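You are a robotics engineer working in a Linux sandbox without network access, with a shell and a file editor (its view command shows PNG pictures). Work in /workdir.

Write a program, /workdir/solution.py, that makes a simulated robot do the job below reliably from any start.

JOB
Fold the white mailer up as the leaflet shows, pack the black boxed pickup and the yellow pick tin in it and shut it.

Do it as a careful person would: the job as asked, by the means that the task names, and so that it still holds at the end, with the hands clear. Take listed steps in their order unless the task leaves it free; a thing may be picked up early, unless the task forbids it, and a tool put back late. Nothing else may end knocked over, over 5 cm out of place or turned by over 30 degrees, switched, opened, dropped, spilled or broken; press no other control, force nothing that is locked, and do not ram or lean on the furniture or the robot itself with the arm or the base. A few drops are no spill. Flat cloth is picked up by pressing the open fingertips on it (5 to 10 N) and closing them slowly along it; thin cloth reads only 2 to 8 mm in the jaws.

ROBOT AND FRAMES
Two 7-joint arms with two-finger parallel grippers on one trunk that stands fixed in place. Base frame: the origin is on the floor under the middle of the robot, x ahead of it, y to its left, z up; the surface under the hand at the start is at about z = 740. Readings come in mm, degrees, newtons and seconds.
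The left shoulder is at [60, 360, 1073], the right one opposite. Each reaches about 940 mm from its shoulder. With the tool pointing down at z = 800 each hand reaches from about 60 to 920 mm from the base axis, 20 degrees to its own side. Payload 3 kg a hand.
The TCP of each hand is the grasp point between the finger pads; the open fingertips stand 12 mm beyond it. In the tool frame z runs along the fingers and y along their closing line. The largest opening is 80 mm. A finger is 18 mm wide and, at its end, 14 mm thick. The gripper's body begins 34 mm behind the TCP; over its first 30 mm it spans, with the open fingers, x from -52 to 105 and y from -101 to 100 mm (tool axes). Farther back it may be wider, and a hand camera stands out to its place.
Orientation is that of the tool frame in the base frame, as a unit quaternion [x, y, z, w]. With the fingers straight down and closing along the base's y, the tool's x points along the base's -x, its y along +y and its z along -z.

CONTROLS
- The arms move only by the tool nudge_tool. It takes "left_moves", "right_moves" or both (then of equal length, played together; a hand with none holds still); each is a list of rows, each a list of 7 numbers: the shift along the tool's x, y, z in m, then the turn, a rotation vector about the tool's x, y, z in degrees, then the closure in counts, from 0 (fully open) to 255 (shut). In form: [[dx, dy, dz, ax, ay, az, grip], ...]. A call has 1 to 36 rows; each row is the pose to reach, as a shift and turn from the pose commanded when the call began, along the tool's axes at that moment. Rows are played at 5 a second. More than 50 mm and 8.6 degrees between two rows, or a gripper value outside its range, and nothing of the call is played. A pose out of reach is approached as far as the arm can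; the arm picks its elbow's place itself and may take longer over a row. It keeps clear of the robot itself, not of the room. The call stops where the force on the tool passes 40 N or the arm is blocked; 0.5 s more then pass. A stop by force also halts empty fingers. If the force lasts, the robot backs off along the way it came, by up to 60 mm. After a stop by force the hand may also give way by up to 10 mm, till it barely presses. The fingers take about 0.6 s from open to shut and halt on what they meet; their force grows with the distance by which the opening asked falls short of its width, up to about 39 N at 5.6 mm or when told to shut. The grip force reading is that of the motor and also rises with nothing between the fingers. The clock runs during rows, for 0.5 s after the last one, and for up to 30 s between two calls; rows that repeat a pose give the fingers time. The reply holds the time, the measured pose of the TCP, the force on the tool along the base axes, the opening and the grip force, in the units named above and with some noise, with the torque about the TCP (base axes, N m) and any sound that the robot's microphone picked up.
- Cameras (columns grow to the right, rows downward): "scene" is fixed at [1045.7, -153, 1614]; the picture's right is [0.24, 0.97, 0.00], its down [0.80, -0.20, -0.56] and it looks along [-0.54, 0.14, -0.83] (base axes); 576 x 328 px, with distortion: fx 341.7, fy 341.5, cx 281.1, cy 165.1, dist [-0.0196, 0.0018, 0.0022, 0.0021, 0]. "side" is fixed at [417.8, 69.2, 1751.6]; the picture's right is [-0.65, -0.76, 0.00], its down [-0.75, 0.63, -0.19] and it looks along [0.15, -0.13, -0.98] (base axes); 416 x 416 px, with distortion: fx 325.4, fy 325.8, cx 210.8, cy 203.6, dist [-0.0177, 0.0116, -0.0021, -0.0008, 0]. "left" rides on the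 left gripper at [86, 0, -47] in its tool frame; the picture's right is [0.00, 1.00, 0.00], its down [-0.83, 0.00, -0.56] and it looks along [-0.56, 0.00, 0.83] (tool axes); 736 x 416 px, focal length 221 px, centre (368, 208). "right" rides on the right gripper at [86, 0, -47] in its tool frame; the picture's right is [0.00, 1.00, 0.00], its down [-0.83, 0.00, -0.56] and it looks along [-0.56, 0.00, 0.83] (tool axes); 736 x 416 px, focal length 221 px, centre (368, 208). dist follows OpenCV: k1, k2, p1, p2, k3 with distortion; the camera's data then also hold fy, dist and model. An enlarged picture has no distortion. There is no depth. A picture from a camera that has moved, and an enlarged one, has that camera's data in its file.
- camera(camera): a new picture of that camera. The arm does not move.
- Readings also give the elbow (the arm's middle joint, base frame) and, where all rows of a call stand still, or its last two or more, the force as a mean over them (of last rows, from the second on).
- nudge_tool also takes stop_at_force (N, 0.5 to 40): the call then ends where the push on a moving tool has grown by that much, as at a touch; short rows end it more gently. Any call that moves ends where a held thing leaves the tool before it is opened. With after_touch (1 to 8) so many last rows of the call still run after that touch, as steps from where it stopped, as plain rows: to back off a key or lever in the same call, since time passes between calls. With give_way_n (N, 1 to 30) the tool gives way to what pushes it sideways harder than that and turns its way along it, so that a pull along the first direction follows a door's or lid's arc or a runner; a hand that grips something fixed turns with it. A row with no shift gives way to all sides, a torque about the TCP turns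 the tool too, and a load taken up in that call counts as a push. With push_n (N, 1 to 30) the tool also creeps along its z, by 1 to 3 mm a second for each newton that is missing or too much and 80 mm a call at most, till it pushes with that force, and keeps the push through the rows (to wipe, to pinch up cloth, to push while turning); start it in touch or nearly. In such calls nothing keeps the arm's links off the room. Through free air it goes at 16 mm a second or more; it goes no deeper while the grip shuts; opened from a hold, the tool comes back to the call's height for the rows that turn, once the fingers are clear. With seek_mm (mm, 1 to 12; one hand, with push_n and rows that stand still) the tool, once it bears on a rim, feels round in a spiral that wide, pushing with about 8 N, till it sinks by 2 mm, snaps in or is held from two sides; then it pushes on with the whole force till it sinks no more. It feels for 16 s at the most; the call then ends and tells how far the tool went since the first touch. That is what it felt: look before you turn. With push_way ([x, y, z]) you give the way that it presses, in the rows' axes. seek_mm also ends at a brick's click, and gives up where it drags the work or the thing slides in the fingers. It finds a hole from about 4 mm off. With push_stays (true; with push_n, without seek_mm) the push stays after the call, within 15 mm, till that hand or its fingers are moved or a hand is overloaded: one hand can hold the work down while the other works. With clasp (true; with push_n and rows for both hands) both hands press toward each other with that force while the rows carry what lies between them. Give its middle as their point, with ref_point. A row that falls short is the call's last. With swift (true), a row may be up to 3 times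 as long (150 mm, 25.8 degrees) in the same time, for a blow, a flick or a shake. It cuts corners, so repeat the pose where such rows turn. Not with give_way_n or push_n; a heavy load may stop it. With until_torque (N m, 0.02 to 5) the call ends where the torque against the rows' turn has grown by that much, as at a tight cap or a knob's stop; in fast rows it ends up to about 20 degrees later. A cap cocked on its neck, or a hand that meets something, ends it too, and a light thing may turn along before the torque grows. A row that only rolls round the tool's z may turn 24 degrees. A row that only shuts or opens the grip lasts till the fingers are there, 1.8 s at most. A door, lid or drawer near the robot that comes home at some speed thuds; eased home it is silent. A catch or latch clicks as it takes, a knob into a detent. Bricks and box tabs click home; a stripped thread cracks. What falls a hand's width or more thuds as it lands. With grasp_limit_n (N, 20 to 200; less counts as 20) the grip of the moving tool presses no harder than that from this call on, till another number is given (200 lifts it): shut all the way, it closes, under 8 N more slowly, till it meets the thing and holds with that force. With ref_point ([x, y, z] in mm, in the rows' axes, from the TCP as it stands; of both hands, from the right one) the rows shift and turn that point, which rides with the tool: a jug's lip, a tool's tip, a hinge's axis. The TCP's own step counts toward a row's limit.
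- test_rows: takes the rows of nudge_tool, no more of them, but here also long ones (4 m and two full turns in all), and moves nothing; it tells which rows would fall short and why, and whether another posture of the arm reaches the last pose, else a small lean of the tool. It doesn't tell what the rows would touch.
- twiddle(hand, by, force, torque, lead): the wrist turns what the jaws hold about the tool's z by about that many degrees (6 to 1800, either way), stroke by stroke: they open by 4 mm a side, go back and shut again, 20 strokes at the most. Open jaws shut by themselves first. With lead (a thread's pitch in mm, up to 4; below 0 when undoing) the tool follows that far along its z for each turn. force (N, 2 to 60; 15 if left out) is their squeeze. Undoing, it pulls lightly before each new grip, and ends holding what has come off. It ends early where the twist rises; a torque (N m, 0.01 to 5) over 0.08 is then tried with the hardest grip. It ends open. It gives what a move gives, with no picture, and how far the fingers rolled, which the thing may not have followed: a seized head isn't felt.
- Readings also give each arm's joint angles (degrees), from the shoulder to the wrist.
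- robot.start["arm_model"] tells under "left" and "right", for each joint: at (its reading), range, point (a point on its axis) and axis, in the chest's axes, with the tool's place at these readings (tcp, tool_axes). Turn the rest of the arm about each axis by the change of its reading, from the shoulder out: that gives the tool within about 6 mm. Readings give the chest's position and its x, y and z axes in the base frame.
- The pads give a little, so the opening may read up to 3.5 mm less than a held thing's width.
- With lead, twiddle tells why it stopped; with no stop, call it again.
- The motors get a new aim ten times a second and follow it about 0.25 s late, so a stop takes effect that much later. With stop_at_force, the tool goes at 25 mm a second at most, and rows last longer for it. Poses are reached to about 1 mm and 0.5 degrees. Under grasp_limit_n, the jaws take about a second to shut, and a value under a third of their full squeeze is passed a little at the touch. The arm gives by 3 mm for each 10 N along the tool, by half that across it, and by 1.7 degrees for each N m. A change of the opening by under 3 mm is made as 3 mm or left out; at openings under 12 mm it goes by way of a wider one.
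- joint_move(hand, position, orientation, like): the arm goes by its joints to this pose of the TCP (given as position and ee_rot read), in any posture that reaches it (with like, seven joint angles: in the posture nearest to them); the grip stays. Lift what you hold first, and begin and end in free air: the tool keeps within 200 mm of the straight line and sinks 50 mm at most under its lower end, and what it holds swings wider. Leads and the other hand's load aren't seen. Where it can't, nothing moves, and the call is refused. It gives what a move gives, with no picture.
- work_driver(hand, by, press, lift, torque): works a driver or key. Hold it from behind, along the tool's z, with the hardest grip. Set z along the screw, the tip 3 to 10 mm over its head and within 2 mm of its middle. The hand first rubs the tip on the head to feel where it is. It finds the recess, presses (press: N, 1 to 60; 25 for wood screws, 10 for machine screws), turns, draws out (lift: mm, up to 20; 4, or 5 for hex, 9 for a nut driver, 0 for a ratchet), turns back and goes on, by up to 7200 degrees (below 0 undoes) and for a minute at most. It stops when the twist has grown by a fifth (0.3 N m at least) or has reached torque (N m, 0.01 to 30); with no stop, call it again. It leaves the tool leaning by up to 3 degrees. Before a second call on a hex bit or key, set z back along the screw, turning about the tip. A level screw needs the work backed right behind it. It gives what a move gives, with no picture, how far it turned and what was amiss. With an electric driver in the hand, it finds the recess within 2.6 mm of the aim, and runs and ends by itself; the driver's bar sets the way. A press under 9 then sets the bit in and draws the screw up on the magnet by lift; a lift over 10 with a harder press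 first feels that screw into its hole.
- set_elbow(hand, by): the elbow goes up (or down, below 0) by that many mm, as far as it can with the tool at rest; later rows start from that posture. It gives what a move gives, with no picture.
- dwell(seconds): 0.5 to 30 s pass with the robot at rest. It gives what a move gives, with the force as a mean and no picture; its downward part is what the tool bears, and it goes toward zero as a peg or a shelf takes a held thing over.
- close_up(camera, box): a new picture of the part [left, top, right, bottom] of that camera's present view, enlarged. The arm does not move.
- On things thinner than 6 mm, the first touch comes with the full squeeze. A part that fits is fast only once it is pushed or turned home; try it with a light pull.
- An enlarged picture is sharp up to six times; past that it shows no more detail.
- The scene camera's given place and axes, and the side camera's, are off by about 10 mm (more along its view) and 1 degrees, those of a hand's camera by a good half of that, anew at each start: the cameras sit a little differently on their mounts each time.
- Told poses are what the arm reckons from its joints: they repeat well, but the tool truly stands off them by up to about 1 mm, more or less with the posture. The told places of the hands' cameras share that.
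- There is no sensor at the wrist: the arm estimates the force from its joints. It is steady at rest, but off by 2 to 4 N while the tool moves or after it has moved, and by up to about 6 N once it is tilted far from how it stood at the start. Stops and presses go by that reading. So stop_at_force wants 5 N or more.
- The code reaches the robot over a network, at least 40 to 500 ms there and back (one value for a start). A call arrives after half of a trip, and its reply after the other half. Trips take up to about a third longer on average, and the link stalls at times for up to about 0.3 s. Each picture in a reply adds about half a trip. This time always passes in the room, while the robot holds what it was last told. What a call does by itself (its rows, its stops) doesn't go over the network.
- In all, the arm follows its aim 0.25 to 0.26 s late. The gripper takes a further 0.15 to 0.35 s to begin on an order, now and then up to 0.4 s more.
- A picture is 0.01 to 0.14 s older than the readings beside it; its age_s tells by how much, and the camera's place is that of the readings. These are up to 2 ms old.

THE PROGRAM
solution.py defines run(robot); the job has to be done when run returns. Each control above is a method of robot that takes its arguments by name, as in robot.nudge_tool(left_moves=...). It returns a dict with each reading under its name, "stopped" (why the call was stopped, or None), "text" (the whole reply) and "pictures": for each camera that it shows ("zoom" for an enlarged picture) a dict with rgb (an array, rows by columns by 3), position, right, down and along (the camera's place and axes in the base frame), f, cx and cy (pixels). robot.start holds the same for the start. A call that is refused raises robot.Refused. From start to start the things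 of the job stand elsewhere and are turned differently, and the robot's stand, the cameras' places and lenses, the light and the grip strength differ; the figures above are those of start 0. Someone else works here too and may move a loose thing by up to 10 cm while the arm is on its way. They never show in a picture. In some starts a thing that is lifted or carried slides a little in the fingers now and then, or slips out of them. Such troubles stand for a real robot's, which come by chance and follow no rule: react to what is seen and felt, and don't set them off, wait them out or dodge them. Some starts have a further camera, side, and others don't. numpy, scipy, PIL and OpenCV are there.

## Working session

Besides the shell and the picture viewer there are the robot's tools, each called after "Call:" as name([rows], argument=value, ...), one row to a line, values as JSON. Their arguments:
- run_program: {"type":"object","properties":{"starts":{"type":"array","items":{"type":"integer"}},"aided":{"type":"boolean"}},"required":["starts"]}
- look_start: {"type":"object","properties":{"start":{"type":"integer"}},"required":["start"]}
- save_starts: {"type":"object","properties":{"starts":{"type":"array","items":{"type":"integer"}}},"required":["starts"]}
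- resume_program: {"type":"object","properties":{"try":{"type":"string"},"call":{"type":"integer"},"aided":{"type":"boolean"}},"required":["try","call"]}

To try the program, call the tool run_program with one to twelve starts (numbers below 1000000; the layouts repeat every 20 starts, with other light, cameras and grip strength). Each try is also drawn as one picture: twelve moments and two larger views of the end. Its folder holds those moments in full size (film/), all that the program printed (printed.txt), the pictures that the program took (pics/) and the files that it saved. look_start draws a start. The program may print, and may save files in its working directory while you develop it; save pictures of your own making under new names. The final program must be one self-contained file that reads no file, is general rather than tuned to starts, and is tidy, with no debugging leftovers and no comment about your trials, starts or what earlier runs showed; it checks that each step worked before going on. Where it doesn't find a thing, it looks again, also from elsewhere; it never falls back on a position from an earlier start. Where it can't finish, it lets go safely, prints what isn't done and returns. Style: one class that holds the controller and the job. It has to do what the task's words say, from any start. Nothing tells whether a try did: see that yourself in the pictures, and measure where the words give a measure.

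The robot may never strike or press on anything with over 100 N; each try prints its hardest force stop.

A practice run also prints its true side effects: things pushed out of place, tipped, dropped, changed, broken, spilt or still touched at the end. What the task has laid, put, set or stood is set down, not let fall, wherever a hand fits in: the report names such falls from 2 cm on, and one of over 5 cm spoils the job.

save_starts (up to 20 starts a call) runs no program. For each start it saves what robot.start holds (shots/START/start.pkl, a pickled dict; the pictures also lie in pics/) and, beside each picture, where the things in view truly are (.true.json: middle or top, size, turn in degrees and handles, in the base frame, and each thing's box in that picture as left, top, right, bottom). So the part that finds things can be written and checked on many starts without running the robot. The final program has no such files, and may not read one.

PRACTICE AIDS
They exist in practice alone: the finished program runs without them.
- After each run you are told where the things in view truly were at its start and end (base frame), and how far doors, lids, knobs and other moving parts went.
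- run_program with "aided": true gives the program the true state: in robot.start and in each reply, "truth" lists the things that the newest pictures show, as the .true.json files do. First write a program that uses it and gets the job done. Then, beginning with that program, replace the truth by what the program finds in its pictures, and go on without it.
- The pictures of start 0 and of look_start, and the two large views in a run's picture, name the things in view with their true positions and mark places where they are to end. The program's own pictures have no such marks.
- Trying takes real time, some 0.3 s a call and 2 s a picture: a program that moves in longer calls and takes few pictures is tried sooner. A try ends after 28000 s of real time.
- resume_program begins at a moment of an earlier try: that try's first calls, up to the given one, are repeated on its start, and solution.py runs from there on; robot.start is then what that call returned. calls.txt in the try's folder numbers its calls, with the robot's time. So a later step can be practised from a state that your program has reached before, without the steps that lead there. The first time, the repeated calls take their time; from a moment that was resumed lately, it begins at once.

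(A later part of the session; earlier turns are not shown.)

Call:
run_program(starts=[80,81,82,83,84,85,86,87,88,89,90,91])

```text
start 80: the program ran to its end; ended at 1457 s after 560 calls; force stops 0; side effects: none; picture: runs/107_start80/film.png
truly, at the start (base frame, mm): white mailer middle [512.0, 14.0, 741.0], turned -53.0 degrees; black boxed pickup middle [607.0, 293.0, 749.0], turned 22.0 degrees; white mailer inside top [516.0, 17.0, 743.0], turned -53.0 degrees; yellow pick tin middle [607.0, -341.0, 748.0], turned -54.0 degrees; white mailer left lid wing middle [584.0, 193.0, 741.0], turned to 0.0 degrees (shut 90.0, open 0.0); white mailer left back ear middle [512.0, 151.0, 741.0], turned to 0.0 degrees (shut 90.0, open 0.0); white mailer right front ear middle [513.0, -122.0, 741.0], turned to -0.0 degrees (shut 90.0, open 0.0); white mailer lid middle [644.0, 115.0, 741.0], turned to -0.0 degrees (shut 90.0, open 0.0); white mailer tuck flap middle [706.0, 162.0, 741.0], turned to -0.0 degrees (shut 90.0, open 0.0); white mailer back wall middle [579.0, 65.0, 741.0], turned to -0.0 degrees (shut 90.0, open 0.0); white mailer left wall top middle [421.0, 134.0, 741.0], turned to 0.0 degrees (shut 90.0, open 0.0); white mailer left outer wall middle [441.0, 108.0, 741.0], turned to -0.0 degrees (shut 90.0, open 0.0); white mailer left inner wall middle [401.0, 160.0, 741.0], turned to 0.0 degrees (shut 90.0, open 0.0); white mailer right inner wall middle [624.0, -131.0, 741.0], turned to 0.0 degrees (shut 90.0, open 0.0); white mailer right wall top middle [604.0, -105.0, 741.0], turned to 0.0 degrees (shut 90.0, open 0.0); white mailer right outer wall middle [584.0, -79.0, 741.0], turned to -0.0 degrees (shut 90.0, open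 0.0)
truly, at the end (base frame, mm): white mailer middle [457.0, -18.0, 741.0], turned -89.0 degrees; black boxed pickup middle [459.0, 11.0, 752.0], turned 1.0 degrees; white mailer inside top [461.0, -18.0, 743.0], turned -89.0 degrees; yellow pick tin middle [452.0, -43.0, 751.0], turned -8.0 degrees; white mailer left wall top middle [455.0, 67.0, 801.0], turned to 87.7 degrees (shut 90.0, open 0.0); white mailer right wall top middle [458.0, -103.0, 801.0], turned to 87.8 degrees (shut 90.0, open 0.0); white mailer left lid wing middle [456.0, 60.0, 777.0], turned to 89.0 degrees (shut 90.0, open 0.0); white mailer left outer wall middle [455.0, 71.0, 771.0], turned to 89.5 degrees (shut 90.0, open 0.0); white mailer left front ear middle [425.0, 67.0, 770.0], turned to 89.5 degrees (shut 90.0, open 0.0); white mailer left inner wall middle [455.0, 64.0, 772.0], turned to 91.6 degrees (shut 90.0, open 0.0); white mailer right lid wing middle [458.0, -95.0, 777.0], turned to 89.0 degrees (shut 90.0, open 0.0); white mailer right outer wall middle [458.0, -106.0, 771.0], turned to 89.5 degrees (shut 90.0, open 0.0); white mailer right back ear middle [487.0, -102.0, 769.0], turned to 89.5 degrees (shut 90.0, open 0.0); white mailer right inner wall middle [458.0, -99.0, 772.0], turned to 91.5 degrees (shut 90.0, open 0.0); white mailer left back ear middle [485.0, 68.0, 769.0], turned to 89.5 degrees (shut 90.0, open 0.0); white mailer right front ear middle [427.0, -103.0, 770.0], turned to 89.5 degrees (shut 90.0, open 0.0)
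truly, parts that move: white mailer left lid wing turns from 90 (shut) to 0 (open) degrees: 0 at the start, 0 to 150 on the way, 89 at the end; white mailer left back ear turns from 90 (shut) to 0 (open) degrees: 0 at the start, -20.5 to 141.5 on the way, 89.5 at the end; white mailer right front ear turns from 90 (shut) to 0 (open) degrees: -0 at the start, -22.8 to 148.9 on the way, 89.5 at the end; white mailer lid turns from 90 (shut) to 0 (open) degrees: -0 at the start, -0.2 to 91.3 on the way, 91.3 at the end; white mailer tuck flap turns from 90 (shut) to 0 (open) degrees: -0 at the start, -0 to 139.8 on the way, 88.3 at the end; white mailer back wall turns from 90 (shut) to 0 (open) degrees: -0 at the start, -0 to 145.1 on the way, 91.3 at the end; white mailer left wall top turns from 90 (shut) to 0 (open) degrees: 0 at the start, -5.6 to 88.9 on the way, 87.7 at the end; white mailer left outer wall turns from 90 (shut) to 0 (open) degrees: -0 at the start, -2.1 to 90.6 on the way, 89.5 at the end

start 81: the program ran to its end; ended at 1361 s after 532 calls; force stops 0; side effects: none; picture: runs/107_start81/film.png
truly, at the start (base frame, mm): white mailer middle [405.0, 93.0, 741.0], turned -86.0 degrees; black boxed pickup middle [484.0, 348.0, 749.0], turned -71.0 degrees; white mailer inside top [409.0, 94.0, 743.0], turned -86.0 degrees; yellow pick tin middle [458.0, -303.0, 748.0], turned -120.0 degrees; mailer leaflet middle [843.0, 5.0, 873.0], turned -92.0 degrees; white mailer left inner wall middle [393.0, 276.0, 741.0], turned to 0.0 degrees (shut 90.0, open 0.0); white mailer left wall top middle [395.0, 244.0, 741.0], turned to 0.0 degrees (shut 90.0, open 0.0); white mailer right lid wing middle [577.0, 6.0, 741.0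], turned to 0.0 degrees (shut 90.0, open 0.0); white mailer left outer wall middle [397.0, 211.0, 741.0], turned to -0.0 degrees (shut 90.0, open 0.0); white mailer left back ear middle [480.0, 207.0, 741.0], turned to 0.0 degrees (shut 90.0, open 0.0); white mailer left lid wing middle [564.0, 203.0, 741.0], turned to 0.0 degrees (shut 90.0, open 0.0); white mailer left front ear middle [316.0, 196.0, 741.0], turned to -0.0 degrees (shut 90.0, open 0.0); white mailer right back ear middle [494.0, -9.0, 741.0], turned to 0.0 degrees (shut 90.0, open 0.0); white mailer tuck flap middle [648.0, 110.0, 741.0], turned to -0.0 degrees (shut 90.0, open 0.0); white mailer back wall middle [488.0, 99.0, 741.0], turned to -0.0 degrees (shut 90.0, open 0.0); white mailer lid middle [570.0, 104.0, 741.0], turned to -0.0 degrees (shut 90.0, open 0.0)
truly, at the end (base frame, mm): white mailer middle [453.0, 5.0, 741.0], turned -89.0 degrees; black boxed pickup middle [457.0, 35.0, 752.0], turned 1.0 degrees; white mailer inside top [457.0, 6.0, 743.0], turned -89.0 degrees; yellow pick tin middle [449.0, -19.0, 751.0], turned -118.0 degrees; white mailer left wall top middle [451.0, 91.0, 801.0], turned to 87.4 degrees (shut 90.0, open 0.0); white mailer right wall top middle [455.0, -80.0, 801.0], turned to 88.0 degrees (shut 90.0, open 0.0); white mailer left lid wing middle [452.0, 83.0, 777.0], turned to 89.0 degrees (shut 90.0, open 0.0); white mailer left outer wall middle [451.0, 94.0, 771.0], turned to 89.5 degrees (shut 90.0, open 0.0); white mailer left front ear middle [420.0, 90.0, 770.0], turned to 89.5 degrees (shut 90.0, open 0.0); white mailer right lid wing middle [456.0, -72.0, 777.0], turned to 89.0 degrees (shut 90.0, open 0.0); white mailer left inner wall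 middle [451.0, 87.0, 772.0], turned to 91.9 degrees (shut 90.0, open 0.0); white mailer right outer wall middle [455.0, -83.0, 771.0], turned to 89.5 degrees (shut 90.0, open 0.0); white mailer right back ear middle [485.0, -79.0, 769.0], turned to 89.5 degrees (shut 90.0, open 0.0); white mailer right inner wall middle [455.0, -76.0, 772.0], turned to 91.3 degrees (shut 90.0, open 0.0); white mailer left back ear middle [480.0, 91.0, 769.0], turned to 89.5 degrees (shut 90.0, open 0.0); white mailer right front ear middle [424.0, -80.0, 770.0], turned to 89.5 degrees (shut 90.0, open 0.0)
truly, parts that move: white mailer left inner wall turns from 90 (shut) to 0 (open) degrees: 0 at the start, 0 to 136.3 on the way, 91.9 at the end; white mailer left wall top turns from 90 (shut) to 0 (open) degrees: 0 at the start, -5.6 to 88.8 on the way, 87.4 at the end; white mailer right lid wing turns from 90 (shut) to 0 (open) degrees: 0 at the start, 0 to 146.4 on the way, 89 at the end; white mailer left outer wall turns from 90 (shut) to 0 (open) degrees: -0 at the start, -2.2 to 90.6 on the way, 89.5 at the end; white mailer left back ear turns from 90 (shut) to 0 (open) degrees: 0 at the start, -19.9 to 141.6 on the way, 89.5 at the end; white mailer left lid wing turns from 90 (shut) to 0 (open) degrees: 0 at the start, 0 to 148.5 on the way, 89 at the end; white mailer left front ear turns from 90 (shut) to 0 (open) degrees: -0 at the start, -25.9 to 149.6 on the way, 89.5 at the end; white mailer right back ear turns from 90 (shut) to 0 (open) degrees: 0 at the start, -19.9 to 143.5 on the way, 89.5 at the end

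start 82: the program ran to its end; ended at 1649 s after 564 calls; force stops 0; side effects: none; picture: runs/107_start82/film.png
truly, at the start (base frame, mm): white mailer middle [485.0, -51.0, 741.0], turned -118.0 degrees; black boxed pickup middle [504.0, 280.0, 749.0], turned 91.0 degrees; white mailer inside top [488.0, -53.0, 743.0], turned -118.0 degrees; yellow pick tin middle [509.0, -360.0, 748.0], turned -89.0 degrees; white mailer left inner wall middle [571.0, 110.0, 741.0], turned to 0.0 degrees (shut 90.0, open 0.0); white mailer left wall top middle [556.0, 82.0, 741.0], turned to 0.0 degrees (shut 90.0, open 0.0); white mailer left front ear middle [463.0, 83.0, 741.0], turned to -0.0 degrees (shut 90.0, open 0.0); white mailer left outer wall middle [540.0, 53.0, 741.0], turned to -0.0 degrees (shut 90.0, open 0.0); white mailer left back ear middle [608.0, 6.0, 741.0], turned to 0.0 degrees (shut 90.0, open 0.0); white mailer right lid wing middle [584.0, -217.0, 741.0], turned to 0.0 degrees (shut 90.0, open 0.0); white mailer right back ear middle [506.0, -186.0, 741.0], turned to 0.0 degrees (shut 90.0, open 0.0); white mailer front wall middle [411.0, -12.0, 741.0], turned to 0.0 degrees (shut 90.0, open 0.0); white mailer tuck flap middle [699.0, -166.0, 741.0], turned to -0.0 degrees (shut 90.0, open 0.0); white mailer lid middle [630.0, -130.0, 741.0], turned to -0.0 degrees (shut 90.0, open 0.0); white mailer left lid wing middle [677.0, -43.0, 741.0], turned to 0.0 degrees (shut 90.0, open 0.0); white mailer right inner wall middle [398.0, -213.0, 741.0], turned to 0.0 degrees (shut 90.0, open 0.0)
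truly, at the end (base frame, mm): white mailer middle [438.0, -38.0, 741.0], turned -92.0 degrees; black boxed pickup middle [442.0, -8.0, 752.0], turned 178.0 degrees; white mailer inside top [442.0, -38.0, 743.0], turned -92.0 degrees; yellow pick tin middle [434.0, -62.0, 751.0], turned -92.0 degrees; white mailer left wall top middle [441.0, 47.0, 801.0], turned to 87.8 degrees (shut 90.0, open 0.0); white mailer right wall top middle [435.0, -123.0, 801.0], turned to 87.9 degrees (shut 90.0, open 0.0); white mailer left lid wing middle [442.0, 39.0, 777.0], turned to 89.0 degrees (shut 90.0, open 0.0); white mailer left outer wall middle [441.0, 51.0, 771.0], turned to 89.5 degrees (shut 90.0, open 0.0); white mailer left front ear middle [411.0, 48.0, 770.0], turned to 89.5 degrees (shut 90.0, open 0.0); white mailer left inner wall middle [441.0, 43.0, 772.0], turned to 91.5 degrees (shut 90.0, open 0.0); white mailer right lid wing middle [436.0, -115.0, 777.0], turned to 89.0 degrees (shut 90.0, open 0.0); white mailer right back ear middle [464.0, -124.0, 769.0], turned to 89.5 degrees (shut 90.0, open 0.0); white mailer right outer wall middle [435.0, -126.0, 771.0], turned to 89.5 degrees (shut 90.0, open 0.0); white mailer right inner wall middle [435.0, -119.0, 772.0], turned to 91.4 degrees (shut 90.0, open 0.0); white mailer left back ear middle [471.0, 46.0, 769.0], turned to 89.5 degrees (shut 90.0, open 0.0); white mailer right front ear middle [404.0, -122.0, 770.0], turned to 89.5 degrees (shut 90.0, open 0.0)
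truly, parts that move: white mailer left inner wall turns from 90 (shut) to 0 (open) degrees: 0 at the start, 0 to 137.4 on the way, 91.5 at the end; white mailer left wall top turns from 90 (shut) to 0 (open) degrees: 0 at the start, -5.6 to 89.3 on the way, 87.8 at the end; white mailer left front ear turns from 90 (shut) to 0 (open) degrees: -0 at the start, -22.8 to 147.9 on the way, 89.5 at the end; white mailer left outer wall turns from 90 (shut) to 0 (open) degrees: -0 at the start, -2.1 to 90.6 on the way, 89.5 at the end; white mailer left back ear turns from 90 (shut) to 0 (open) degrees: 0 at the start, -25 to 143.5 on the way, 89.5 at the end; white mailer right lid wing turns from 90 (shut) to 0 (open) degrees: 0 at the start, 0 to 146.5 on the way, 89 at the end; white mailer right back ear turns from 90 (shut) to 0 (open) degrees: 0 at the start, -25 to 141.8 on the way, 89.5 at the end; white mailer front wall turns from 90 (shut) to 0 (open) degrees: 0 at the start, 0 to 146.3 on the way, 89.2 at the end

start 83: the program ran to its end; ended at 1517 s after 590 calls; force stops 0; side effects: none; picture: runs/107_start83/film.png
truly, at the start (base frame, mm): white mailer middle [376.0, -20.0, 741.0], turned -103.0 degrees; black boxed pickup middle [437.0, 246.0, 749.0], turned -49.0 degrees; white mailer inside top [380.0, -21.0, 743.0], turned -103.0 degrees; yellow pick tin middle [441.0, -388.0, 748.0], turned -87.0 degrees; white mailer right lid wing middle [515.0, -154.0, 741.0], turned to 0.0 degrees (shut 90.0, open 0.0); white mailer left back ear middle [481.0, 67.0, 741.0], turned to 0.0 degrees (shut 90.0, open 0.0); mailer leaflet middle [770.0, -69.0, 873.0], turned -79.0 degrees; white mailer left inner wall middle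 [418.0, 158.0, 741.0], turned to 0.0 degrees (shut 90.0, open 0.0); white mailer left wall top middle [411.0, 127.0, 741.0], turned to 0.0 degrees (shut 90.0, open 0.0); white mailer left lid wing middle [560.0, 37.0, 741.0], turned to 0.0 degrees (shut 90.0, open 0.0); white mailer left outer wall middle [403.0, 95.0, 741.0], turned to -0.0 degrees (shut 90.0, open 0.0); white mailer tuck flap middle [613.0, -76.0, 741.0], turned to -0.0 degrees (shut 90.0, open 0.0); white mailer right back ear middle [431.0, -145.0, 741.0], turned to 0.0 degrees (shut 90.0, open 0.0); white mailer back wall middle [457.0, -40.0, 741.0], turned to -0.0 degrees (shut 90.0, open 0.0); white mailer lid middle [537.0, -58.0, 741.0], turned to -0.0 degrees (shut 90.0, open 0.0); white mailer left front ear middle [321.0, 104.0, 741.0], turned to -0.0 degrees (shut 90.0, open 0.0)
truly, at the end (base frame, mm): white mailer middle [447.0, -59.0, 741.0], turned -91.0 degrees; black boxed pickup middle [454.0, -27.0, 752.0], turned 0.0 degrees; white mailer inside top [451.0, -59.0, 743.0], turned -91.0 degrees; yellow pick tin middle [443.0, -83.0, 751.0], turned -87.0 degrees; white mailer left wall top middle [448.0, 26.0, 801.0], turned to 87.5 degrees (shut 90.0, open 0.0); white mailer right wall top middle [445.0, -144.0, 801.0], turned to 87.8 degrees (shut 90.0, open 0.0); white mailer left lid wing middle [449.0, 18.0, 777.0], turned to 89.0 degrees (shut 90.0, open 0.0); white mailer left outer wall middle [448.0, 30.0, 771.0], turned to 89.5 degrees (shut 90.0, open 0.0); white mailer left front ear middle [417.0, 27.0, 770.0], turned to 89.5 degrees (shut 90.0, open 0.0); white mailer right lid wing middle [446.0, -136.0, 777.0], turned to 89.0 degrees (shut 90.0, open 0.0);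 white mailer right outer wall middle [445.0, -147.0, 771.0], turned to 89.5 degrees (shut 90.0, open 0.0); white mailer right back ear middle [475.0, -144.0, 769.0], turned to 89.5 degrees (shut 90.0, open 0.0); white mailer left inner wall middle [448.0, 23.0, 772.0], turned to 91.8 degrees (shut 90.0, open 0.0); white mailer right inner wall middle [446.0, -140.0, 772.0], turned to 91.5 degrees (shut 90.0, open 0.0); white mailer left back ear middle [478.0, 26.0, 769.0], turned to 89.5 degrees (shut 90.0, open 0.0); white mailer right front ear middle [415.0, -144.0, 770.0], turned to 89.5 degrees (shut 90.0, open 0.0)
truly, parts that move: white mailer right lid wing turns from 90 (shut) to 0 (open) degrees: 0 at the start, 0 to 147.7 on the way, 89 at the end; white mailer left back ear turns from 90 (shut) to 0 (open) degrees: 0 at the start, -21.3 to 141.7 on the way, 89.5 at the end; white mailer left inner wall turns from 90 (shut) to 0 (open) degrees: 0 at the start, 0 to 136.7 on the way, 91.8 at the end; white mailer left wall top turns from 90 (shut) to 0 (open) degrees: 0 at the start, -5.6 to 88.8 on the way, 87.5 at the end; white mailer left lid wing turns from 90 (shut) to 0 (open) degrees: 0 at the start, 0 to 146.4 on the way, 89 at the end; white mailer left outer wall turns from 90 (shut) to 0 (open) degrees: -0 at the start, -2.1 to 90.5 on the way, 89.5 at the end; white mailer tuck flap turns from 90 (shut) to 0 (open) degrees: -0 at the start, -0 to 137 on the way, 88.3 at the end; white mailer right back ear turns from 90 (shut) to 0 (open) degrees: 0 at the start, -21.3 to 144.6 on the way, 89.5 at the end
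Interrupted: no arm gets there

start 84: the program ran to its end; ended at 1490 s after 550 calls; force stops 0; side effects: none; picture: runs/107_start84/film.png
truly, at the start (base frame, mm): white mailer middle [379.0, 7.0, 741.0], turned -36.0 degrees; black boxed pickup middle [352.0, 351.0, 749.0], turned 10.0 degrees; white mailer inside top [381.0, 10.0, 743.0], turned -36.0 degrees; yellow pick tin middle [411.0, -299.0, 748.0], turned -122.0 degrees; white mailer right inner wall middle [527.0, -101.0, 741.0], turned to 0.0 degrees (shut 90.0, open 0.0); white mailer right wall top middle [501.0, -82.0, 741.0], turned to 0.0 degrees (shut 90.0, open 0.0); mailer leaflet middle [739.0, -20.0, 873.0], turned -97.0 degrees; white mailer right front ear middle [418.0, -124.0, 741.0], turned to -0.0 degrees (shut 90.0, open 0.0); white mailer right outer wall middle [474.0, -63.0, 741.0], turned to -0.0 degrees (shut 90.0, open 0.0); white mailer right back ear middle [515.0, 9.0, 741.0], turned to 0.0 degrees (shut 90.0, open 0.0); white mailer tuck flap middle [522.0, 204.0, 741.0], turned to -0.0 degrees (shut 90.0, open 0.0); green t-shirt middle [866.0, -347.0, 774.0], its own corners (two of the hem, then the upper outer ends) [[797.0, -347.0, 742.0], [854.0, -348.0, 741.0], [894.0, -441.0, 741.0], [807.0, -265.0, 745.0]], the middle of its top edge [957.0, -353.0, 741.0], 21% lying open; white mailer lid middle [476.0, 141.0, 741.0], turned to -0.0 degrees (shut 90.0, open 0.0); white mailer front wall middle [330.0, -60.0, 741.0], turned to 0.0 degrees (shut 90.0, open 0.0); white mailer right lid wing middle [556.0, 83.0, 741.0], turned to 0.0 degrees (shut 90.0, open 0.0); white mailer left lid wing middle [397.0, 199.0, 741.0], turned to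 0.0 degrees (shut 90.0, open 0.0)
truly, at the end (base frame, mm): white mailer middle [423.0, -1.0, 741.0], turned -89.0 degrees; black boxed pickup middle [428.0, 29.0, 752.0], turned -179.0 degrees; white mailer inside top [427.0, -1.0, 743.0], turned -89.0 degrees; yellow pick tin middle [421.0, -27.0, 751.0], turned -167.0 degrees; white mailer left wall top middle [422.0, 84.0, 801.0], turned to 87.6 degrees (shut 90.0, open 0.0); white mailer right wall top middle [424.0, -86.0, 801.0], turned to 87.9 degrees (shut 90.0, open 0.0); white mailer left lid wing middle [423.0, 76.0, 777.0], turned to 89.0 degrees (shut 90.0, open 0.0); white mailer left outer wall middle [422.0, 88.0, 771.0], turned to 89.5 degrees (shut 90.0, open 0.0); white mailer left front ear middle [392.0, 84.0, 770.0], turned to 89.5 degrees (shut 90.0, open 0.0); white mailer right lid wing middle [425.0, -78.0, 777.0], turned to 89.0 degrees (shut 90.0, open 0.0); white mailer left inner wall middle [422.0, 80.0, 772.0], turned to 91.7 degrees (shut 90.0, open 0.0); white mailer right outer wall middle [424.0, -90.0, 771.0], turned to 89.5 degrees (shut 90.0, open 0.0); white mailer right back ear middle [454.0, -86.0, 769.0], turned to 89.5 degrees (shut 90.0, open 0.0); white mailer right inner wall middle [424.0, -82.0, 772.0], turned to 91.4 degrees (shut 90.0, open 0.0); white mailer left back ear middle [452.0, 84.0, 769.0], turned to 89.5 degrees (shut 90.0, open 0.0); white mailer right front ear middle [394.0, -86.0, 770.0], turned to 89.5 degrees (shut 90.0, open 0.0)
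truly, parts that move: white mailer right inner wall turns from 90 (shut) to 0 (open) degrees: 0 at the start, 0 to 137.8 on the way, 91.4 at the end; white mailer right wall top turns from 90 (shut) to 0 (open) degrees: 0 at the start, -5.5 to 89.3 on the way, 87.9 at the end; white mailer right front ear turns from 90 (shut) to 0 (open) degrees: -0 at the start, -26.8 to 151.5 on the way, 89.5 at the end; white mailer right outer wall turns from 90 (shut) to 0 (open) degrees: -0 at the start, -2.2 to 90.6 on the way, 89.5 at the end; white mailer right back ear turns from 90 (shut) to 0 (open) degrees: 0 at the start, -21.1 to 142.3 on the way, 89.5 at the end; white mailer tuck flap turns from 90 (shut) to 0 (open) degrees: -0 at the start, -0 to 140.6 on the way, 88.3 at the end; white mailer lid turns from 90 (shut) to 0 (open) degrees: -0 at the start, -0.2 to 91.2 on the way, 91.2 at the end; white mailer front wall turns from 90 (shut) to 0 (open) degrees: 0 at the start, 0 to 147.7 on the way, 89.1 at the end

start 85: the program ran to its end; ended at 1619 s after 578 calls; force stops 0; side effects: none; picture: runs/107_start85/film.png
truly, at the start (base frame, mm): white mailer middle [566.0, 23.0, 741.0], turned -38.0 degrees; black boxed pickup middle [580.0, 334.0, 749.0], turned 82.0 degrees; white mailer inside top [568.0, 26.0, 743.0], turned -38.0 degrees; yellow pick tin middle [566.0, -329.0, 748.0], turned -74.0 degrees; white mailer left lid wing middle [590.0, 215.0, 741.0], turned to 0.0 degrees (shut 90.0, open 0.0); white mailer tuck flap middle [715.0, 215.0, 741.0], turned to -0.0 degrees (shut 90.0, open 0.0); white mailer lid middle [667.0, 154.0, 741.0], turned to -0.0 degrees (shut 90.0, open 0.0); white mailer right front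 ear middle [601.0, -108.0, 741.0], turned to -0.0 degrees (shut 90.0, open 0.0); white mailer front wall middle [514.0, -42.0, 741.0], turned to 0.0 degrees (shut 90.0, open 0.0); white mailer left back ear middle [530.0, 155.0, 741.0], turned to 0.0 degrees (shut 90.0, open 0.0); white mailer back wall middle [617.0, 89.0, 741.0], turned to -0.0 degrees (shut 90.0, open 0.0); white mailer right lid wing middle [745.0, 94.0, 741.0], turned to 0.0 degrees (shut 90.0, open 0.0); white mailer left front ear middle [429.0, 25.0, 741.0], turned to -0.0 degrees (shut 90.0, open 0.0); white mailer right outer wall middle [659.0, -49.0, 741.0], turned to -0.0 degrees (shut 90.0, open 0.0); white mailer right wall top middle [685.0, -69.0, 741.0], turned to 0.0 degrees (shut 90.0, open 0.0); white mailer left outer wall middle [472.0, 96.0, 741.0], turned to -0.0 degrees (shut 90.0, open 0.0)
truly, at the end (base frame, mm): white mailer middle [460.0, -18.0, 741.0], turned -92.0 degrees; black boxed pickup middle [462.0, 11.0, 752.0], turned 177.0 degrees; white mailer inside top [464.0, -18.0, 743.0], turned -92.0 degrees; yellow pick tin middle [453.0, -47.0, 751.0], turned -78.0 degrees; white mailer left wall top middle [463.0, 68.0, 801.0], turned to 87.3 degrees (shut 90.0, open 0.0); white mailer right wall top middle [456.0, -103.0, 801.0], turned to 87.7 degrees (shut 90.0, open 0.0); white mailer left lid wing middle [464.0, 60.0, 777.0], turned to 89.0 degrees (shut 90.0, open 0.0); white mailer left front ear middle [433.0, 69.0, 770.0], turned to 89.5 degrees (shut 90.0, open 0.0); white mailer left outer wall middle [463.0, 71.0, 771.0], turned to 89.5 degrees (shut 90.0, open 0.0); white mailer right lid wing middle [457.0, -95.0, 777.0], turned to 89.0 degrees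 (shut 90.0, open 0.0); white mailer left inner wall middle [463.0, 64.0, 772.0], turned to 92.0 degrees (shut 90.0, open 0.0); white mailer right outer wall middle [456.0, -106.0, 771.0], turned to 89.5 degrees (shut 90.0, open 0.0); white mailer right back ear middle [486.0, -104.0, 769.0], turned to 89.5 degrees (shut 90.0, open 0.0); white mailer right inner wall middle [457.0, -99.0, 772.0], turned to 91.6 degrees (shut 90.0, open 0.0); white mailer left back ear middle [493.0, 66.0, 769.0], turned to 89.5 degrees (shut 90.0, open 0.0); white mailer right front ear middle [426.0, -101.0, 770.0], turned to 89.5 degrees (shut 90.0, open 0.0)
truly, parts that move: white mailer left lid wing turns from 90 (shut) to 0 (open) degrees: 0 at the start, 0 to 150.3 on the way, 89 at the end; white mailer tuck flap turns from 90 (shut) to 0 (open) degrees: -0 at the start, -0 to 133.5 on the way, 88.3 at the end; white mailer lid turns from 90 (shut) to 0 (open) degrees: -0 at the start, -0.2 to 91.3 on the way, 91.3 at the end; white mailer right front ear turns from 90 (shut) to 0 (open) degrees: -0 at the start, -24.1 to 149 on the way, 89.5 at the end; white mailer front wall turns from 90 (shut) to 0 (open) degrees: 0 at the start, 0 to 146.8 on the way, 89.2 at the end; white mailer left back ear turns from 90 (shut) to 0 (open) degrees: 0 at the start, -19.6 to 143.7 on the way, 89.5 at the end; white mailer back wall turns from 90 (shut) to 0 (open) degrees: -0 at the start, -0 to 144.8 on the way, 91.3 at the end; white mailer right lid wing turns from 90 (shut) to 0 (open) degrees: 0 at the start, -0.1 to 145.4 on the way, 89 at the end

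start 86: the program ran to its end; ended at 1365 s after 523 calls; force stops 0; side effects: none; picture: runs/107_start86/film.png
truly, at the start (base frame, mm): white mailer middle [446.0, -60.0, 741.0], turned -70.0 degrees; black boxed pickup middle [505.0, 353.0, 749.0], turned -18.0 degrees; white mailer inside top [450.0, -59.0, 743.0], turned -70.0 degrees; yellow pick tin middle [467.0, -351.0, 748.0], turned -100.0 degrees; white mailer right inner wall middle [510.0, -232.0, 741.0], turned to 0.0 degrees (shut 90.0, open 0.0); white mailer right wall top middle [499.0, -202.0, 741.0], turned to 0.0 degrees (shut 90.0, open 0.0); white mailer left lid wing middle [568.0, 90.0, 741.0], turned to 0.0 degrees (shut 90.0, open 0.0); white mailer right outer wall middle [487.0, -171.0, 741.0], turned to -0.0 degrees (shut 90.0, open 0.0); white mailer tuck flap middle [675.0, 24.0, 741.0], turned to -0.0 degrees (shut 90.0, open 0.0); white mailer right back ear middle [561.0, -134.0, 741.0], turned to 0.0 degrees (shut 90.0, open 0.0); white mailer right front ear middle [407.0, -190.0, 741.0], turned to -0.0 degrees (shut 90.0, open 0.0); white mailer lid middle [602.0, -3.0, 741.0], turned to -0.0 degrees (shut 90.0, open 0.0); mailer leaflet middle [832.0, -53.0, 873.0], turned -85.0 degrees; white mailer left back ear middle [486.0, 70.0, 741.0], turned to 0.0 degrees (shut 90.0, open 0.0); white mailer right lid wing middle [636.0, -95.0, 741.0], turned to 0.0 degrees (shut 90.0, open 0.0); white mailer back wall middle [525.0, -31.0, 741.0], turned to -0.0 degrees (shut 90.0, open 0.0)
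truly, at the end (base frame, mm): white mailer middle [452.0, -17.0, 741.0], turned -89.0 degrees; black boxed pickup middle [456.0, 12.0, 752.0], turned 0.0 degrees; white mailer inside top [456.0, -17.0, 743.0], turned -89.0 degrees; yellow pick tin middle [447.0, -45.0, 751.0], turned -98.0 degrees; white mailer left wall top middle [450.0, 68.0, 801.0], turned to 87.9 degrees (shut 90.0, open 0.0); white mailer right wall top middle [454.0, -102.0, 801.0], turned to 87.7 degrees (shut 90.0, open 0.0); white mailer left lid wing middle [451.0, 61.0, 777.0], turned to 89.3 degrees (shut 90.0, open 0.0); white mailer left outer wall middle [450.0, 72.0, 771.0], turned to 89.5 degrees (shut 90.0, open 0.0); white mailer left front ear middle [420.0, 68.0, 770.0], turned to 89.5 degrees (shut 90.0, open 0.0); white mailer left inner wall middle [450.0, 65.0, 772.0], turned to 91.4 degrees (shut 90.0, open 0.0); white mailer right lid wing middle [454.0, -94.0, 777.0], turned to 89.0 degrees (shut 90.0, open 0.0); white mailer right outer wall middle [454.0, -105.0, 771.0], turned to 89.5 degrees (shut 90.0, open 0.0); white mailer right back ear middle [483.0, -101.0, 769.0], turned to 89.5 degrees (shut 90.0, open 0.0); white mailer right inner wall middle [454.0, -98.0, 772.0], turned to 91.6 degrees (shut 90.0, open 0.0); white mailer left back ear middle [480.0, 69.0, 769.0], turned to 89.5 degrees (shut 90.0, open 0.0); white mailer right front ear middle [423.0, -102.0, 770.0], turned to 89.5 degrees (shut 90.0, open 0.0)
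truly, parts that move: white mailer right inner wall turns from 90 (shut) to 0 (open) degrees: 0 at the start, 0 to 137.2 on the way, 91.6 at the end; white mailer right wall top turns from 90 (shut) to 0 (open) degrees: 0 at the start, -5.6 to 89 on the way, 87.7 at the end; white mailer left lid wing turns from 90 (shut) to 0 (open) degrees: 0 at the start, 0 to 151.8 on the way, 89.3 at the end; white mailer right outer wall turns from 90 (shut) to 0 (open) degrees: -0 at the start, -2.1 to 90.6 on the way, 89.5 at the end; white mailer tuck flap turns from 90 (shut) to 0 (open) degrees: -0 at the start, -0 to 134 on the way, 88.2 at the end; white mailer right back ear turns from 90 (shut) to 0 (open) degrees: 0 at the start, -21.9 to 142 on the way, 89.5 at the end; white mailer right front ear turns from 90 (shut) to 0 (open) degrees: -0 at the start, -24.8 to 149.3 on the way, 89.5 at the end; white mailer lid turns from 90 (shut) to 0 (open) degrees: -0 at the start, -0 to 91.4 on the way, 91.3 at the end

start 87: the program ran to its end; ended at 1365 s after 527 calls; force stops 0; side effects: none; picture: runs/107_start87/film.png
truly, at the start (base frame, mm): white mailer middle [429.0, -197.0, 741.0], turned -81.0 degrees; black boxed pickup middle [462.0, 218.0, 749.0], turned 147.0 degrees; white mailer inside top [432.0, -197.0, 743.0], turned -81.0 degrees; yellow pick tin middle [499.0, -472.0, 748.0], turned -105.0 degrees; white mailer left back ear middle [492.0, -77.0, 741.0], turned to 0.0 degrees (shut 90.0, open 0.0); white mailer left lid wing middle [576.0, -73.0, 741.0], turned to 0.0 degrees (shut 90.0, open 0.0); white mailer right wall top middle [453.0, -346.0, 741.0], turned to 0.0 degrees (shut 90.0, open 0.0); white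 mailer right inner wall middle [458.0, -378.0, 741.0], turned to 0.0 degrees (shut 90.0, open 0.0); white mailer right front ear middle [365.0, -318.0, 741.0], turned to -0.0 degrees (shut 90.0, open 0.0); white mailer right outer wall middle [448.0, -314.0, 741.0], turned to -0.0 degrees (shut 90.0, open 0.0); white mailer left wall top middle [404.0, -48.0, 741.0], turned to 0.0 degrees (shut 90.0, open 0.0); white mailer left inner wall middle [399.0, -16.0, 741.0], turned to 0.0 degrees (shut 90.0, open 0.0); white mailer left outer wall middle [409.0, -81.0, 741.0], turned to -0.0 degrees (shut 90.0, open 0.0); white mailer right back ear middle [527.0, -291.0, 741.0], turned to 0.0 degrees (shut 90.0, open 0.0); white mailer back wall middle [511.0, -184.0, 741.0], turned to -0.0 degrees (shut 90.0, open 0.0); white mailer lid middle [592.0, -170.0, 741.0], turned to -0.0 degrees (shut 90.0, open 0.0)
truly, at the end (base frame, mm): white mailer middle [449.0, -97.0, 741.0], turned -93.0 degrees; black boxed pickup middle [457.0, -68.0, 752.0], turned 178.0 degrees; white mailer inside top [453.0, -97.0, 743.0], turned -93.0 degrees; white mailer left wall top middle [453.0, -12.0, 801.0], turned to 87.5 degrees (shut 90.0, open 0.0); white mailer right wall top middle [445.0, -182.0, 801.0], turned to 87.9 degrees (shut 90.0, open 0.0); white mailer left lid wing middle [454.0, -20.0, 777.0], turned to 89.0 degrees (shut 90.0, open 0.0); white mailer left front ear middle [423.0, -10.0, 770.0], turned to 89.5 degrees (shut 90.0, open 0.0); white mailer left outer wall middle [454.0, -8.0, 771.0], turned to 89.5 degrees (shut 90.0, open 0.0); white mailer right lid wing middle [446.0, -174.0, 777.0], turned to 89.0 degrees (shut 90.0, open 0.0); white mailer left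 inner wall middle [453.0, -16.0, 772.0], turned to 91.8 degrees (shut 90.0, open 0.0); white mailer right back ear middle [475.0, -183.0, 769.0], turned to 89.5 degrees (shut 90.0, open 0.0); white mailer right outer wall middle [445.0, -185.0, 771.0], turned to 89.5 degrees (shut 90.0, open 0.0); white mailer right inner wall middle [445.0, -178.0, 772.0], turned to 91.4 degrees (shut 90.0, open 0.0); white mailer left back ear middle [483.0, -13.0, 769.0], turned to 89.5 degrees (shut 90.0, open 0.0); white mailer right front ear middle [414.0, -180.0, 770.0], turned to 89.5 degrees (shut 90.0, open 0.0); white mailer lid middle [450.0, -97.0, 798.0], turned to 91.3 degrees (shut 90.0, open 0.0)
truly, parts that move: white mailer left back ear turns from 90 (shut) to 0 (open) degrees: 0 at the start, -23.1 to 142.1 on the way, 89.5 at the end; white mailer left lid wing turns from 90 (shut) to 0 (open) degrees: 0 at the start, 0 to 144.9 on the way, 89 at the end; white mailer right wall top turns from 90 (shut) to 0 (open) degrees: 0 at the start, -5.6 to 89.3 on the way, 87.9 at the end; white mailer right inner wall turns from 90 (shut) to 0 (open) degrees: 0 at the start, 0 to 137.9 on the way, 91.4 at the end; white mailer right front ear turns from 90 (shut) to 0 (open) degrees: -0 at the start, -25.5 to 148.4 on the way, 89.5 at the end; white mailer right outer wall turns from 90 (shut) to 0 (open) degrees: -0 at the start, -2.1 to 90.6 on the way, 89.5 at the end; white mailer left wall top turns from 90 (shut) to 0 (open) degrees: 0 at the start, -5.6 to 88.8 on the way, 87.5 at the end; white mailer left inner wall turns from 90 (shut) to 0 (open) degrees: 0 at the start, 0 to 137.1 on the way, 91.8 at the end

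start 88: the program ran to its end; ended at 1275 s after 496 calls; force stops 0; side effects: none; picture: runs/107_start88/film.png
truly, at the start (base frame, mm): white mailer middle [393.0, -78.0, 741.0], turned -94.0 degrees; black boxed pickup middle [467.0, 215.0, 749.0], turned 5.0 degrees; white mailer inside top [397.0, -78.0, 743.0], turned -94.0 degrees; yellow pick tin middle [498.0, -447.0, 748.0], turned -68.0 degrees; white mailer right inner wall middle [380.0, -261.0, 741.0], turned to 0.0 degrees (shut 90.0, open 0.0); white mailer right back ear middle [467.0, -192.0, 741.0], turned to 0.0 degrees (shut 90.0, open 0.0); white mailer right wall top middle [382.0, -229.0, 741.0], turned to 0.0 degrees (shut 90.0, open 0.0); white mailer right lid wing middle [552.0, -188.0, 741.0], turned to 0.0 degrees (shut 90.0, open 0.0); white mailer right outer wall middle [385.0, -196.0, 741.0], turned to -0.0 degrees (shut 90.0, open 0.0); white mailer left outer wall middle [401.0, 40.0, 741.0], turned to -0.0 degrees (shut 90.0, open 0.0); white mailer left wall top middle [403.0, 73.0, 741.0], turned to 0.0 degrees (shut 90.0, open 0.0); white mailer left inner wall middle [405.0, 105.0, 741.0], turned to 0.0 degrees (shut 90.0, open 0.0); white mailer left back ear middle [482.0, 25.0, 741.0], turned to 0.0 degrees (shut 90.0, open 0.0); white mailer left front ear middle [318.0, 36.0, 741.0], turned to -0.0 degrees (shut 90.0, open 0.0); white mailer right front ear middle [303.0, -181.0, 741.0], turned to -0.0 degrees (shut 90.0, open 0.0); white mailer back wall middle [476.0, -84.0, 741.0], turned to -0.0 degrees (shut 90.0, open 0.0)
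truly, at the end (base frame, mm): white mailer middle [460.0, -71.0, 741.0], turned -87.0 degrees; black boxed pickup middle [465.0, -40.0, 752.0], turned 5.0 degrees; yellow pick tin middle [457.0, -96.0, 751.0], turned -64.0 degrees; white mailer left wall top middle [455.0, 14.0, 801.0], turned to 87.4 degrees (shut 90.0, open 0.0); white mailer right wall top middle [465.0, -156.0, 801.0], turned to 87.8 degrees (shut 90.0, open 0.0); white mailer left lid wing middle [456.0, 6.0, 777.0], turned to 89.0 degrees (shut 90.0, open 0.0); white mailer left outer wall middle [455.0, 17.0, 771.0], turned to 89.5 degrees (shut 90.0, open 0.0); white mailer right lid wing middle [465.0, -149.0, 777.0], turned to 89.0 degrees (shut 90.0, open 0.0); white mailer left inner wall middle [455.0, 10.0, 772.0], turned to 91.9 degrees (shut 90.0, open 0.0); white mailer right outer wall middle [465.0, -160.0, 771.0], turned to 89.5 degrees (shut 90.0, open 0.0); white mailer left front ear middle [424.0, 12.0, 770.0], turned to 89.5 degrees (shut 90.0, open 0.0); white mailer right inner wall middle [465.0, -153.0, 772.0], turned to 91.5 degrees (shut 90.0, open 0.0); white mailer left back ear middle [485.0, 15.0, 769.0], turned to 89.5 degrees (shut 90.0, open 0.0); white mailer lid middle [460.0, -71.0, 798.0], turned to 91.2 degrees (shut 90.0, open 0.0); white mailer back wall middle [513.0, -68.0, 771.0], turned to 91.2 degrees (shut 90.0, open 0.0); white mailer front wall middle [406.0, -75.0, 771.0], turned to 89.2 degrees (shut 90.0, open 0.0)
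truly, parts that move: white mailer right inner wall turns from 90 (shut) to 0 (open) degrees: 0 at the start, 0 to 137.2 on the way, 91.5 at the end; white mailer right back ear turns from 90 (shut) to 0 (open) degrees: 0 at the start, -20.3 to 145.4 on the way, 89.5 at the end; white mailer right wall top turns from 90 (shut) to 0 (open) degrees: 0 at the start, -5.6 to 89.2 on the way, 87.8 at the end; white mailer right lid wing turns from 90 (shut) to 0 (open) degrees: 0 at the start, 0 to 145.1 on the way, 89 at the end; white mailer right outer wall turns from 90 (shut) to 0 (open) degrees: -0 at the start, -2.2 to 90.6 on the way, 89.5 at the end; white mailer left outer wall turns from 90 (shut) to 0 (open) degrees: -0 at the start, -2.1 to 90.6 on the way, 89.5 at the end; white mailer left wall top turns from 90 (shut) to 0 (open) degrees: 0 at the start, -5.6 to 88.8 on the way, 87.4 at the end; white mailer left inner wall turns from 90 (shut) to 0 (open) degrees: 0 at the start, 0 to 137.4 on the way, 91.9 at the end

start 89: the program ran to its end; ended at 1501 s after 567 calls; force stops 0; side effects: none; picture: runs/107_start89/film.png
truly, at the start (base frame, mm): white mailer middle [553.0, 79.0, 741.0], turned -104.0 degrees; black boxed pickup middle [640.0, 368.0, 749.0], turned 36.0 degrees; white mailer inside top [557.0, 78.0, 743.0], turned -104.0 degrees; yellow pick tin middle [644.0, -305.0, 748.0], turned -75.0 degrees; white mailer right back ear middle [606.0, -46.0, 741.0], turned to 0.0 degrees (shut 90.0, open 0.0); white mailer right inner wall middle [508.0, -99.0, 741.0], turned to 0.0 degrees (shut 90.0, open 0.0); white mailer right lid wing middle [690.0, -57.0, 741.0], turned to 0.0 degrees (shut 90.0,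 open 0.0); white mailer right wall top middle [516.0, -67.0, 741.0], turned to 0.0 degrees (shut 90.0, open 0.0); white mailer right outer wall middle [524.0, -35.0, 741.0], turned to -0.0 degrees (shut 90.0, open 0.0); white mailer left front ear middle [500.0, 204.0, 741.0], turned to -0.0 degrees (shut 90.0, open 0.0); white mailer left outer wall middle [582.0, 193.0, 741.0], turned to -0.0 degrees (shut 90.0, open 0.0); white mailer front wall middle [472.0, 99.0, 741.0], turned to 0.0 degrees (shut 90.0, open 0.0); white mailer left wall top middle [590.0, 225.0, 741.0], turned to 0.0 degrees (shut 90.0, open 0.0); white mailer left inner wall middle [597.0, 257.0, 741.0], turned to 0.0 degrees (shut 90.0, open 0.0); white mailer back wall middle [634.0, 59.0, 741.0], turned to -0.0 degrees (shut 90.0, open 0.0); white mailer lid middle [713.0, 39.0, 741.0], turned to -0.0 degrees (shut 90.0, open 0.0)
truly, at the end (base frame, mm): white mailer middle [487.0, -56.0, 741.0], turned -86.0 degrees; black boxed pickup middle [491.0, -28.0, 752.0], turned 6.0 degrees; white mailer inside top [491.0, -56.0, 743.0], turned -86.0 degrees; white mailer left wall top middle [481.0, 29.0, 801.0], turned to 87.5 degrees (shut 90.0, open 0.0); white mailer right wall top middle [494.0, -141.0, 800.0], turned to 93.6 degrees (shut 90.0, open 0.0); white mailer left lid wing middle [482.0, 21.0, 777.0], turned to 89.0 degrees (shut 90.0, open 0.0); white mailer left outer wall middle [480.0, 32.0, 771.0], turned to 89.5 degrees (shut 90.0, open 0.0); white mailer left inner wall middle [481.0, 25.0, 772.0], turned to 91.8 degrees (shut 90.0, open 0.0); white mailer left front ear middle [450.0, 26.0, 770.0], turned to 89.5 degrees (shut 90.0, open 0.0); white mailer left back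 ear middle [510.0, 31.0, 769.0], turned to 89.5 degrees (shut 90.0, open 0.0); white mailer right lid wing middle [494.0, -134.0, 777.0], turned to 89.0 degrees (shut 90.0, open 0.0); white mailer right outer wall middle [494.0, -145.0, 771.0], turned to 89.5 degrees (shut 90.0, open 0.0); white mailer right back ear middle [523.0, -139.0, 769.0], turned to 89.5 degrees (shut 90.0, open 0.0); white mailer right inner wall middle [493.0, -138.0, 771.0], turned to 85.7 degrees (shut 90.0, open 0.0); white mailer right front ear middle [463.0, -144.0, 770.0], turned to 89.5 degrees (shut 90.0, open 0.0); white mailer lid middle [487.0, -56.0, 798.0], turned to 91.3 degrees (shut 90.0, open 0.0)
truly, parts that move: white mailer right back ear turns from 90 (shut) to 0 (open) degrees: 0 at the start, -17.9 to 138 on the way, 89.5 at the end; white mailer right inner wall turns from 90 (shut) to 0 (open) degrees: 0 at the start, 0 to 135.1 on the way, 85.7 at the end; white mailer right lid wing turns from 90 (shut) to 0 (open) degrees: 0 at the start, -0.4 to 142.6 on the way, 89 at the end; white mailer right wall top turns from 90 (shut) to 0 (open) degrees: 0 at the start, -5.4 to 93.6 on the way, 93.6 at the end; white mailer right outer wall turns from 90 (shut) to 0 (open) degrees: -0 at the start, -2 to 90.6 on the way, 89.5 at the end; white mailer left front ear turns from 90 (shut) to 0 (open) degrees: -0 at the start, -10.7 to 149.9 on the way, 89.5 at the end; white mailer left outer wall turns from 90 (shut) to 0 (open) degrees: -0 at the start, -2 to 90.6 on the way, 89.5 at the end; white mailer front wall turns from 90 (shut) to 0 (open) degrees: 0 at the start, 0 to 141.6 on the way, 89.2 at the end

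start 90: the program ran to its end; ended at 1556 s after 549 calls; force stops 0; side effects: none; picture: runs/107_start90/film.png
truly, at the start (base frame, mm): white mailer middle [365.0, -65.0, 741.0], turned -88.0 degrees; black boxed pickup middle [401.0, 262.0, 749.0], turned -76.0 degrees; white mailer inside top [369.0, -64.0, 743.0], turned -88.0 degrees; yellow pick tin middle [391.0, -375.0, 748.0], turned -94.0 degrees; white mailer left lid wing middle [528.0, 39.0, 741.0], turned to 0.0 degrees (shut 90.0, open 0.0); white mailer left back ear middle [444.0, 47.0, 741.0], turned to 0.0 degrees (shut 90.0, open 0.0); white mailer tuck flap middle [609.0, -57.0, 741.0], turned to -0.0 degrees (shut 90.0, open 0.0); white mailer lid middle [531.0, -59.0, 741.0], turned to -0.0 degrees (shut 90.0, open 0.0); mailer leaflet middle [736.0, -120.0, 873.0], turned -92.0 degrees; white mailer left inner wall middle [360.0, 118.0, 741.0], turned to 0.0 degrees (shut 90.0, open 0.0); white mailer left wall top middle [361.0, 86.0, 741.0], turned to 0.0 degrees (shut 90.0, open 0.0); white mailer back wall middle [449.0, -62.0, 741.0], turned to -0.0 degrees (shut 90.0, open 0.0); white mailer left outer wall middle [362.0, 53.0, 741.0], turned to -0.0 degrees (shut 90.0, open 0.0); white mailer right inner wall middle [371.0, -248.0, 741.0], turned to 0.0 degrees (shut 90.0, open 0.0); white mailer right lid wing middle [535.0, -158.0, 741.0], turned to 0.0 degrees (shut 90.0, open 0.0); white mailer right back ear middle [451.0, -171.0, 741.0], turned to 0.0 degrees (shut 90.0, open 0.0)
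truly, at the end (base frame, mm): white mailer middle [436.0, -51.0, 741.0], turned -88.0 degrees; black boxed pickup middle [437.0, -21.0, 752.0], turned 1.0 degrees; white mailer inside top [440.0, -51.0, 743.0], turned -88.0 degrees; yellow pick tin middle [432.0, -77.0, 751.0], turned 177.0 degrees; white mailer left wall top middle [433.0, 34.0, 801.0], turned to 87.5 degrees (shut 90.0, open 0.0); white mailer right wall top middle [438.0, -136.0, 801.0], turned to 87.9 degrees (shut 90.0, open 0.0); white mailer left lid wing middle [435.0, 26.0, 777.0], turned to 89.0 degrees (shut 90.0, open 0.0); white mailer left outer wall middle [433.0, 37.0, 771.0], turned to 89.5 degrees (shut 90.0, open 0.0); white mailer left front ear middle [403.0, 33.0, 770.0], turned to 89.5 degrees (shut 90.0, open 0.0); white mailer right lid wing middle [439.0, -129.0, 777.0], turned to 89.0 degrees (shut 90.0, open 0.0); white mailer left inner wall middle [434.0, 30.0, 772.0], turned to 91.8 degrees (shut 90.0, open 0.0); white mailer right outer wall middle [438.0, -140.0, 771.0], turned to 89.5 degrees (shut 90.0, open 0.0); white mailer right back ear middle [468.0, -136.0, 769.0], turned to 89.5 degrees (shut 90.0, open 0.0); white mailer right inner wall middle [438.0, -133.0, 772.0], turned to 91.4 degrees (shut 90.0, open 0.0); white mailer left back ear middle [463.0, 35.0, 769.0], turned to 89.5 degrees (shut 90.0, open 0.0); white mailer right front ear middle [408.0, -137.0, 770.0], turned to 89.5 degrees (shut 90.0, open 0.0)
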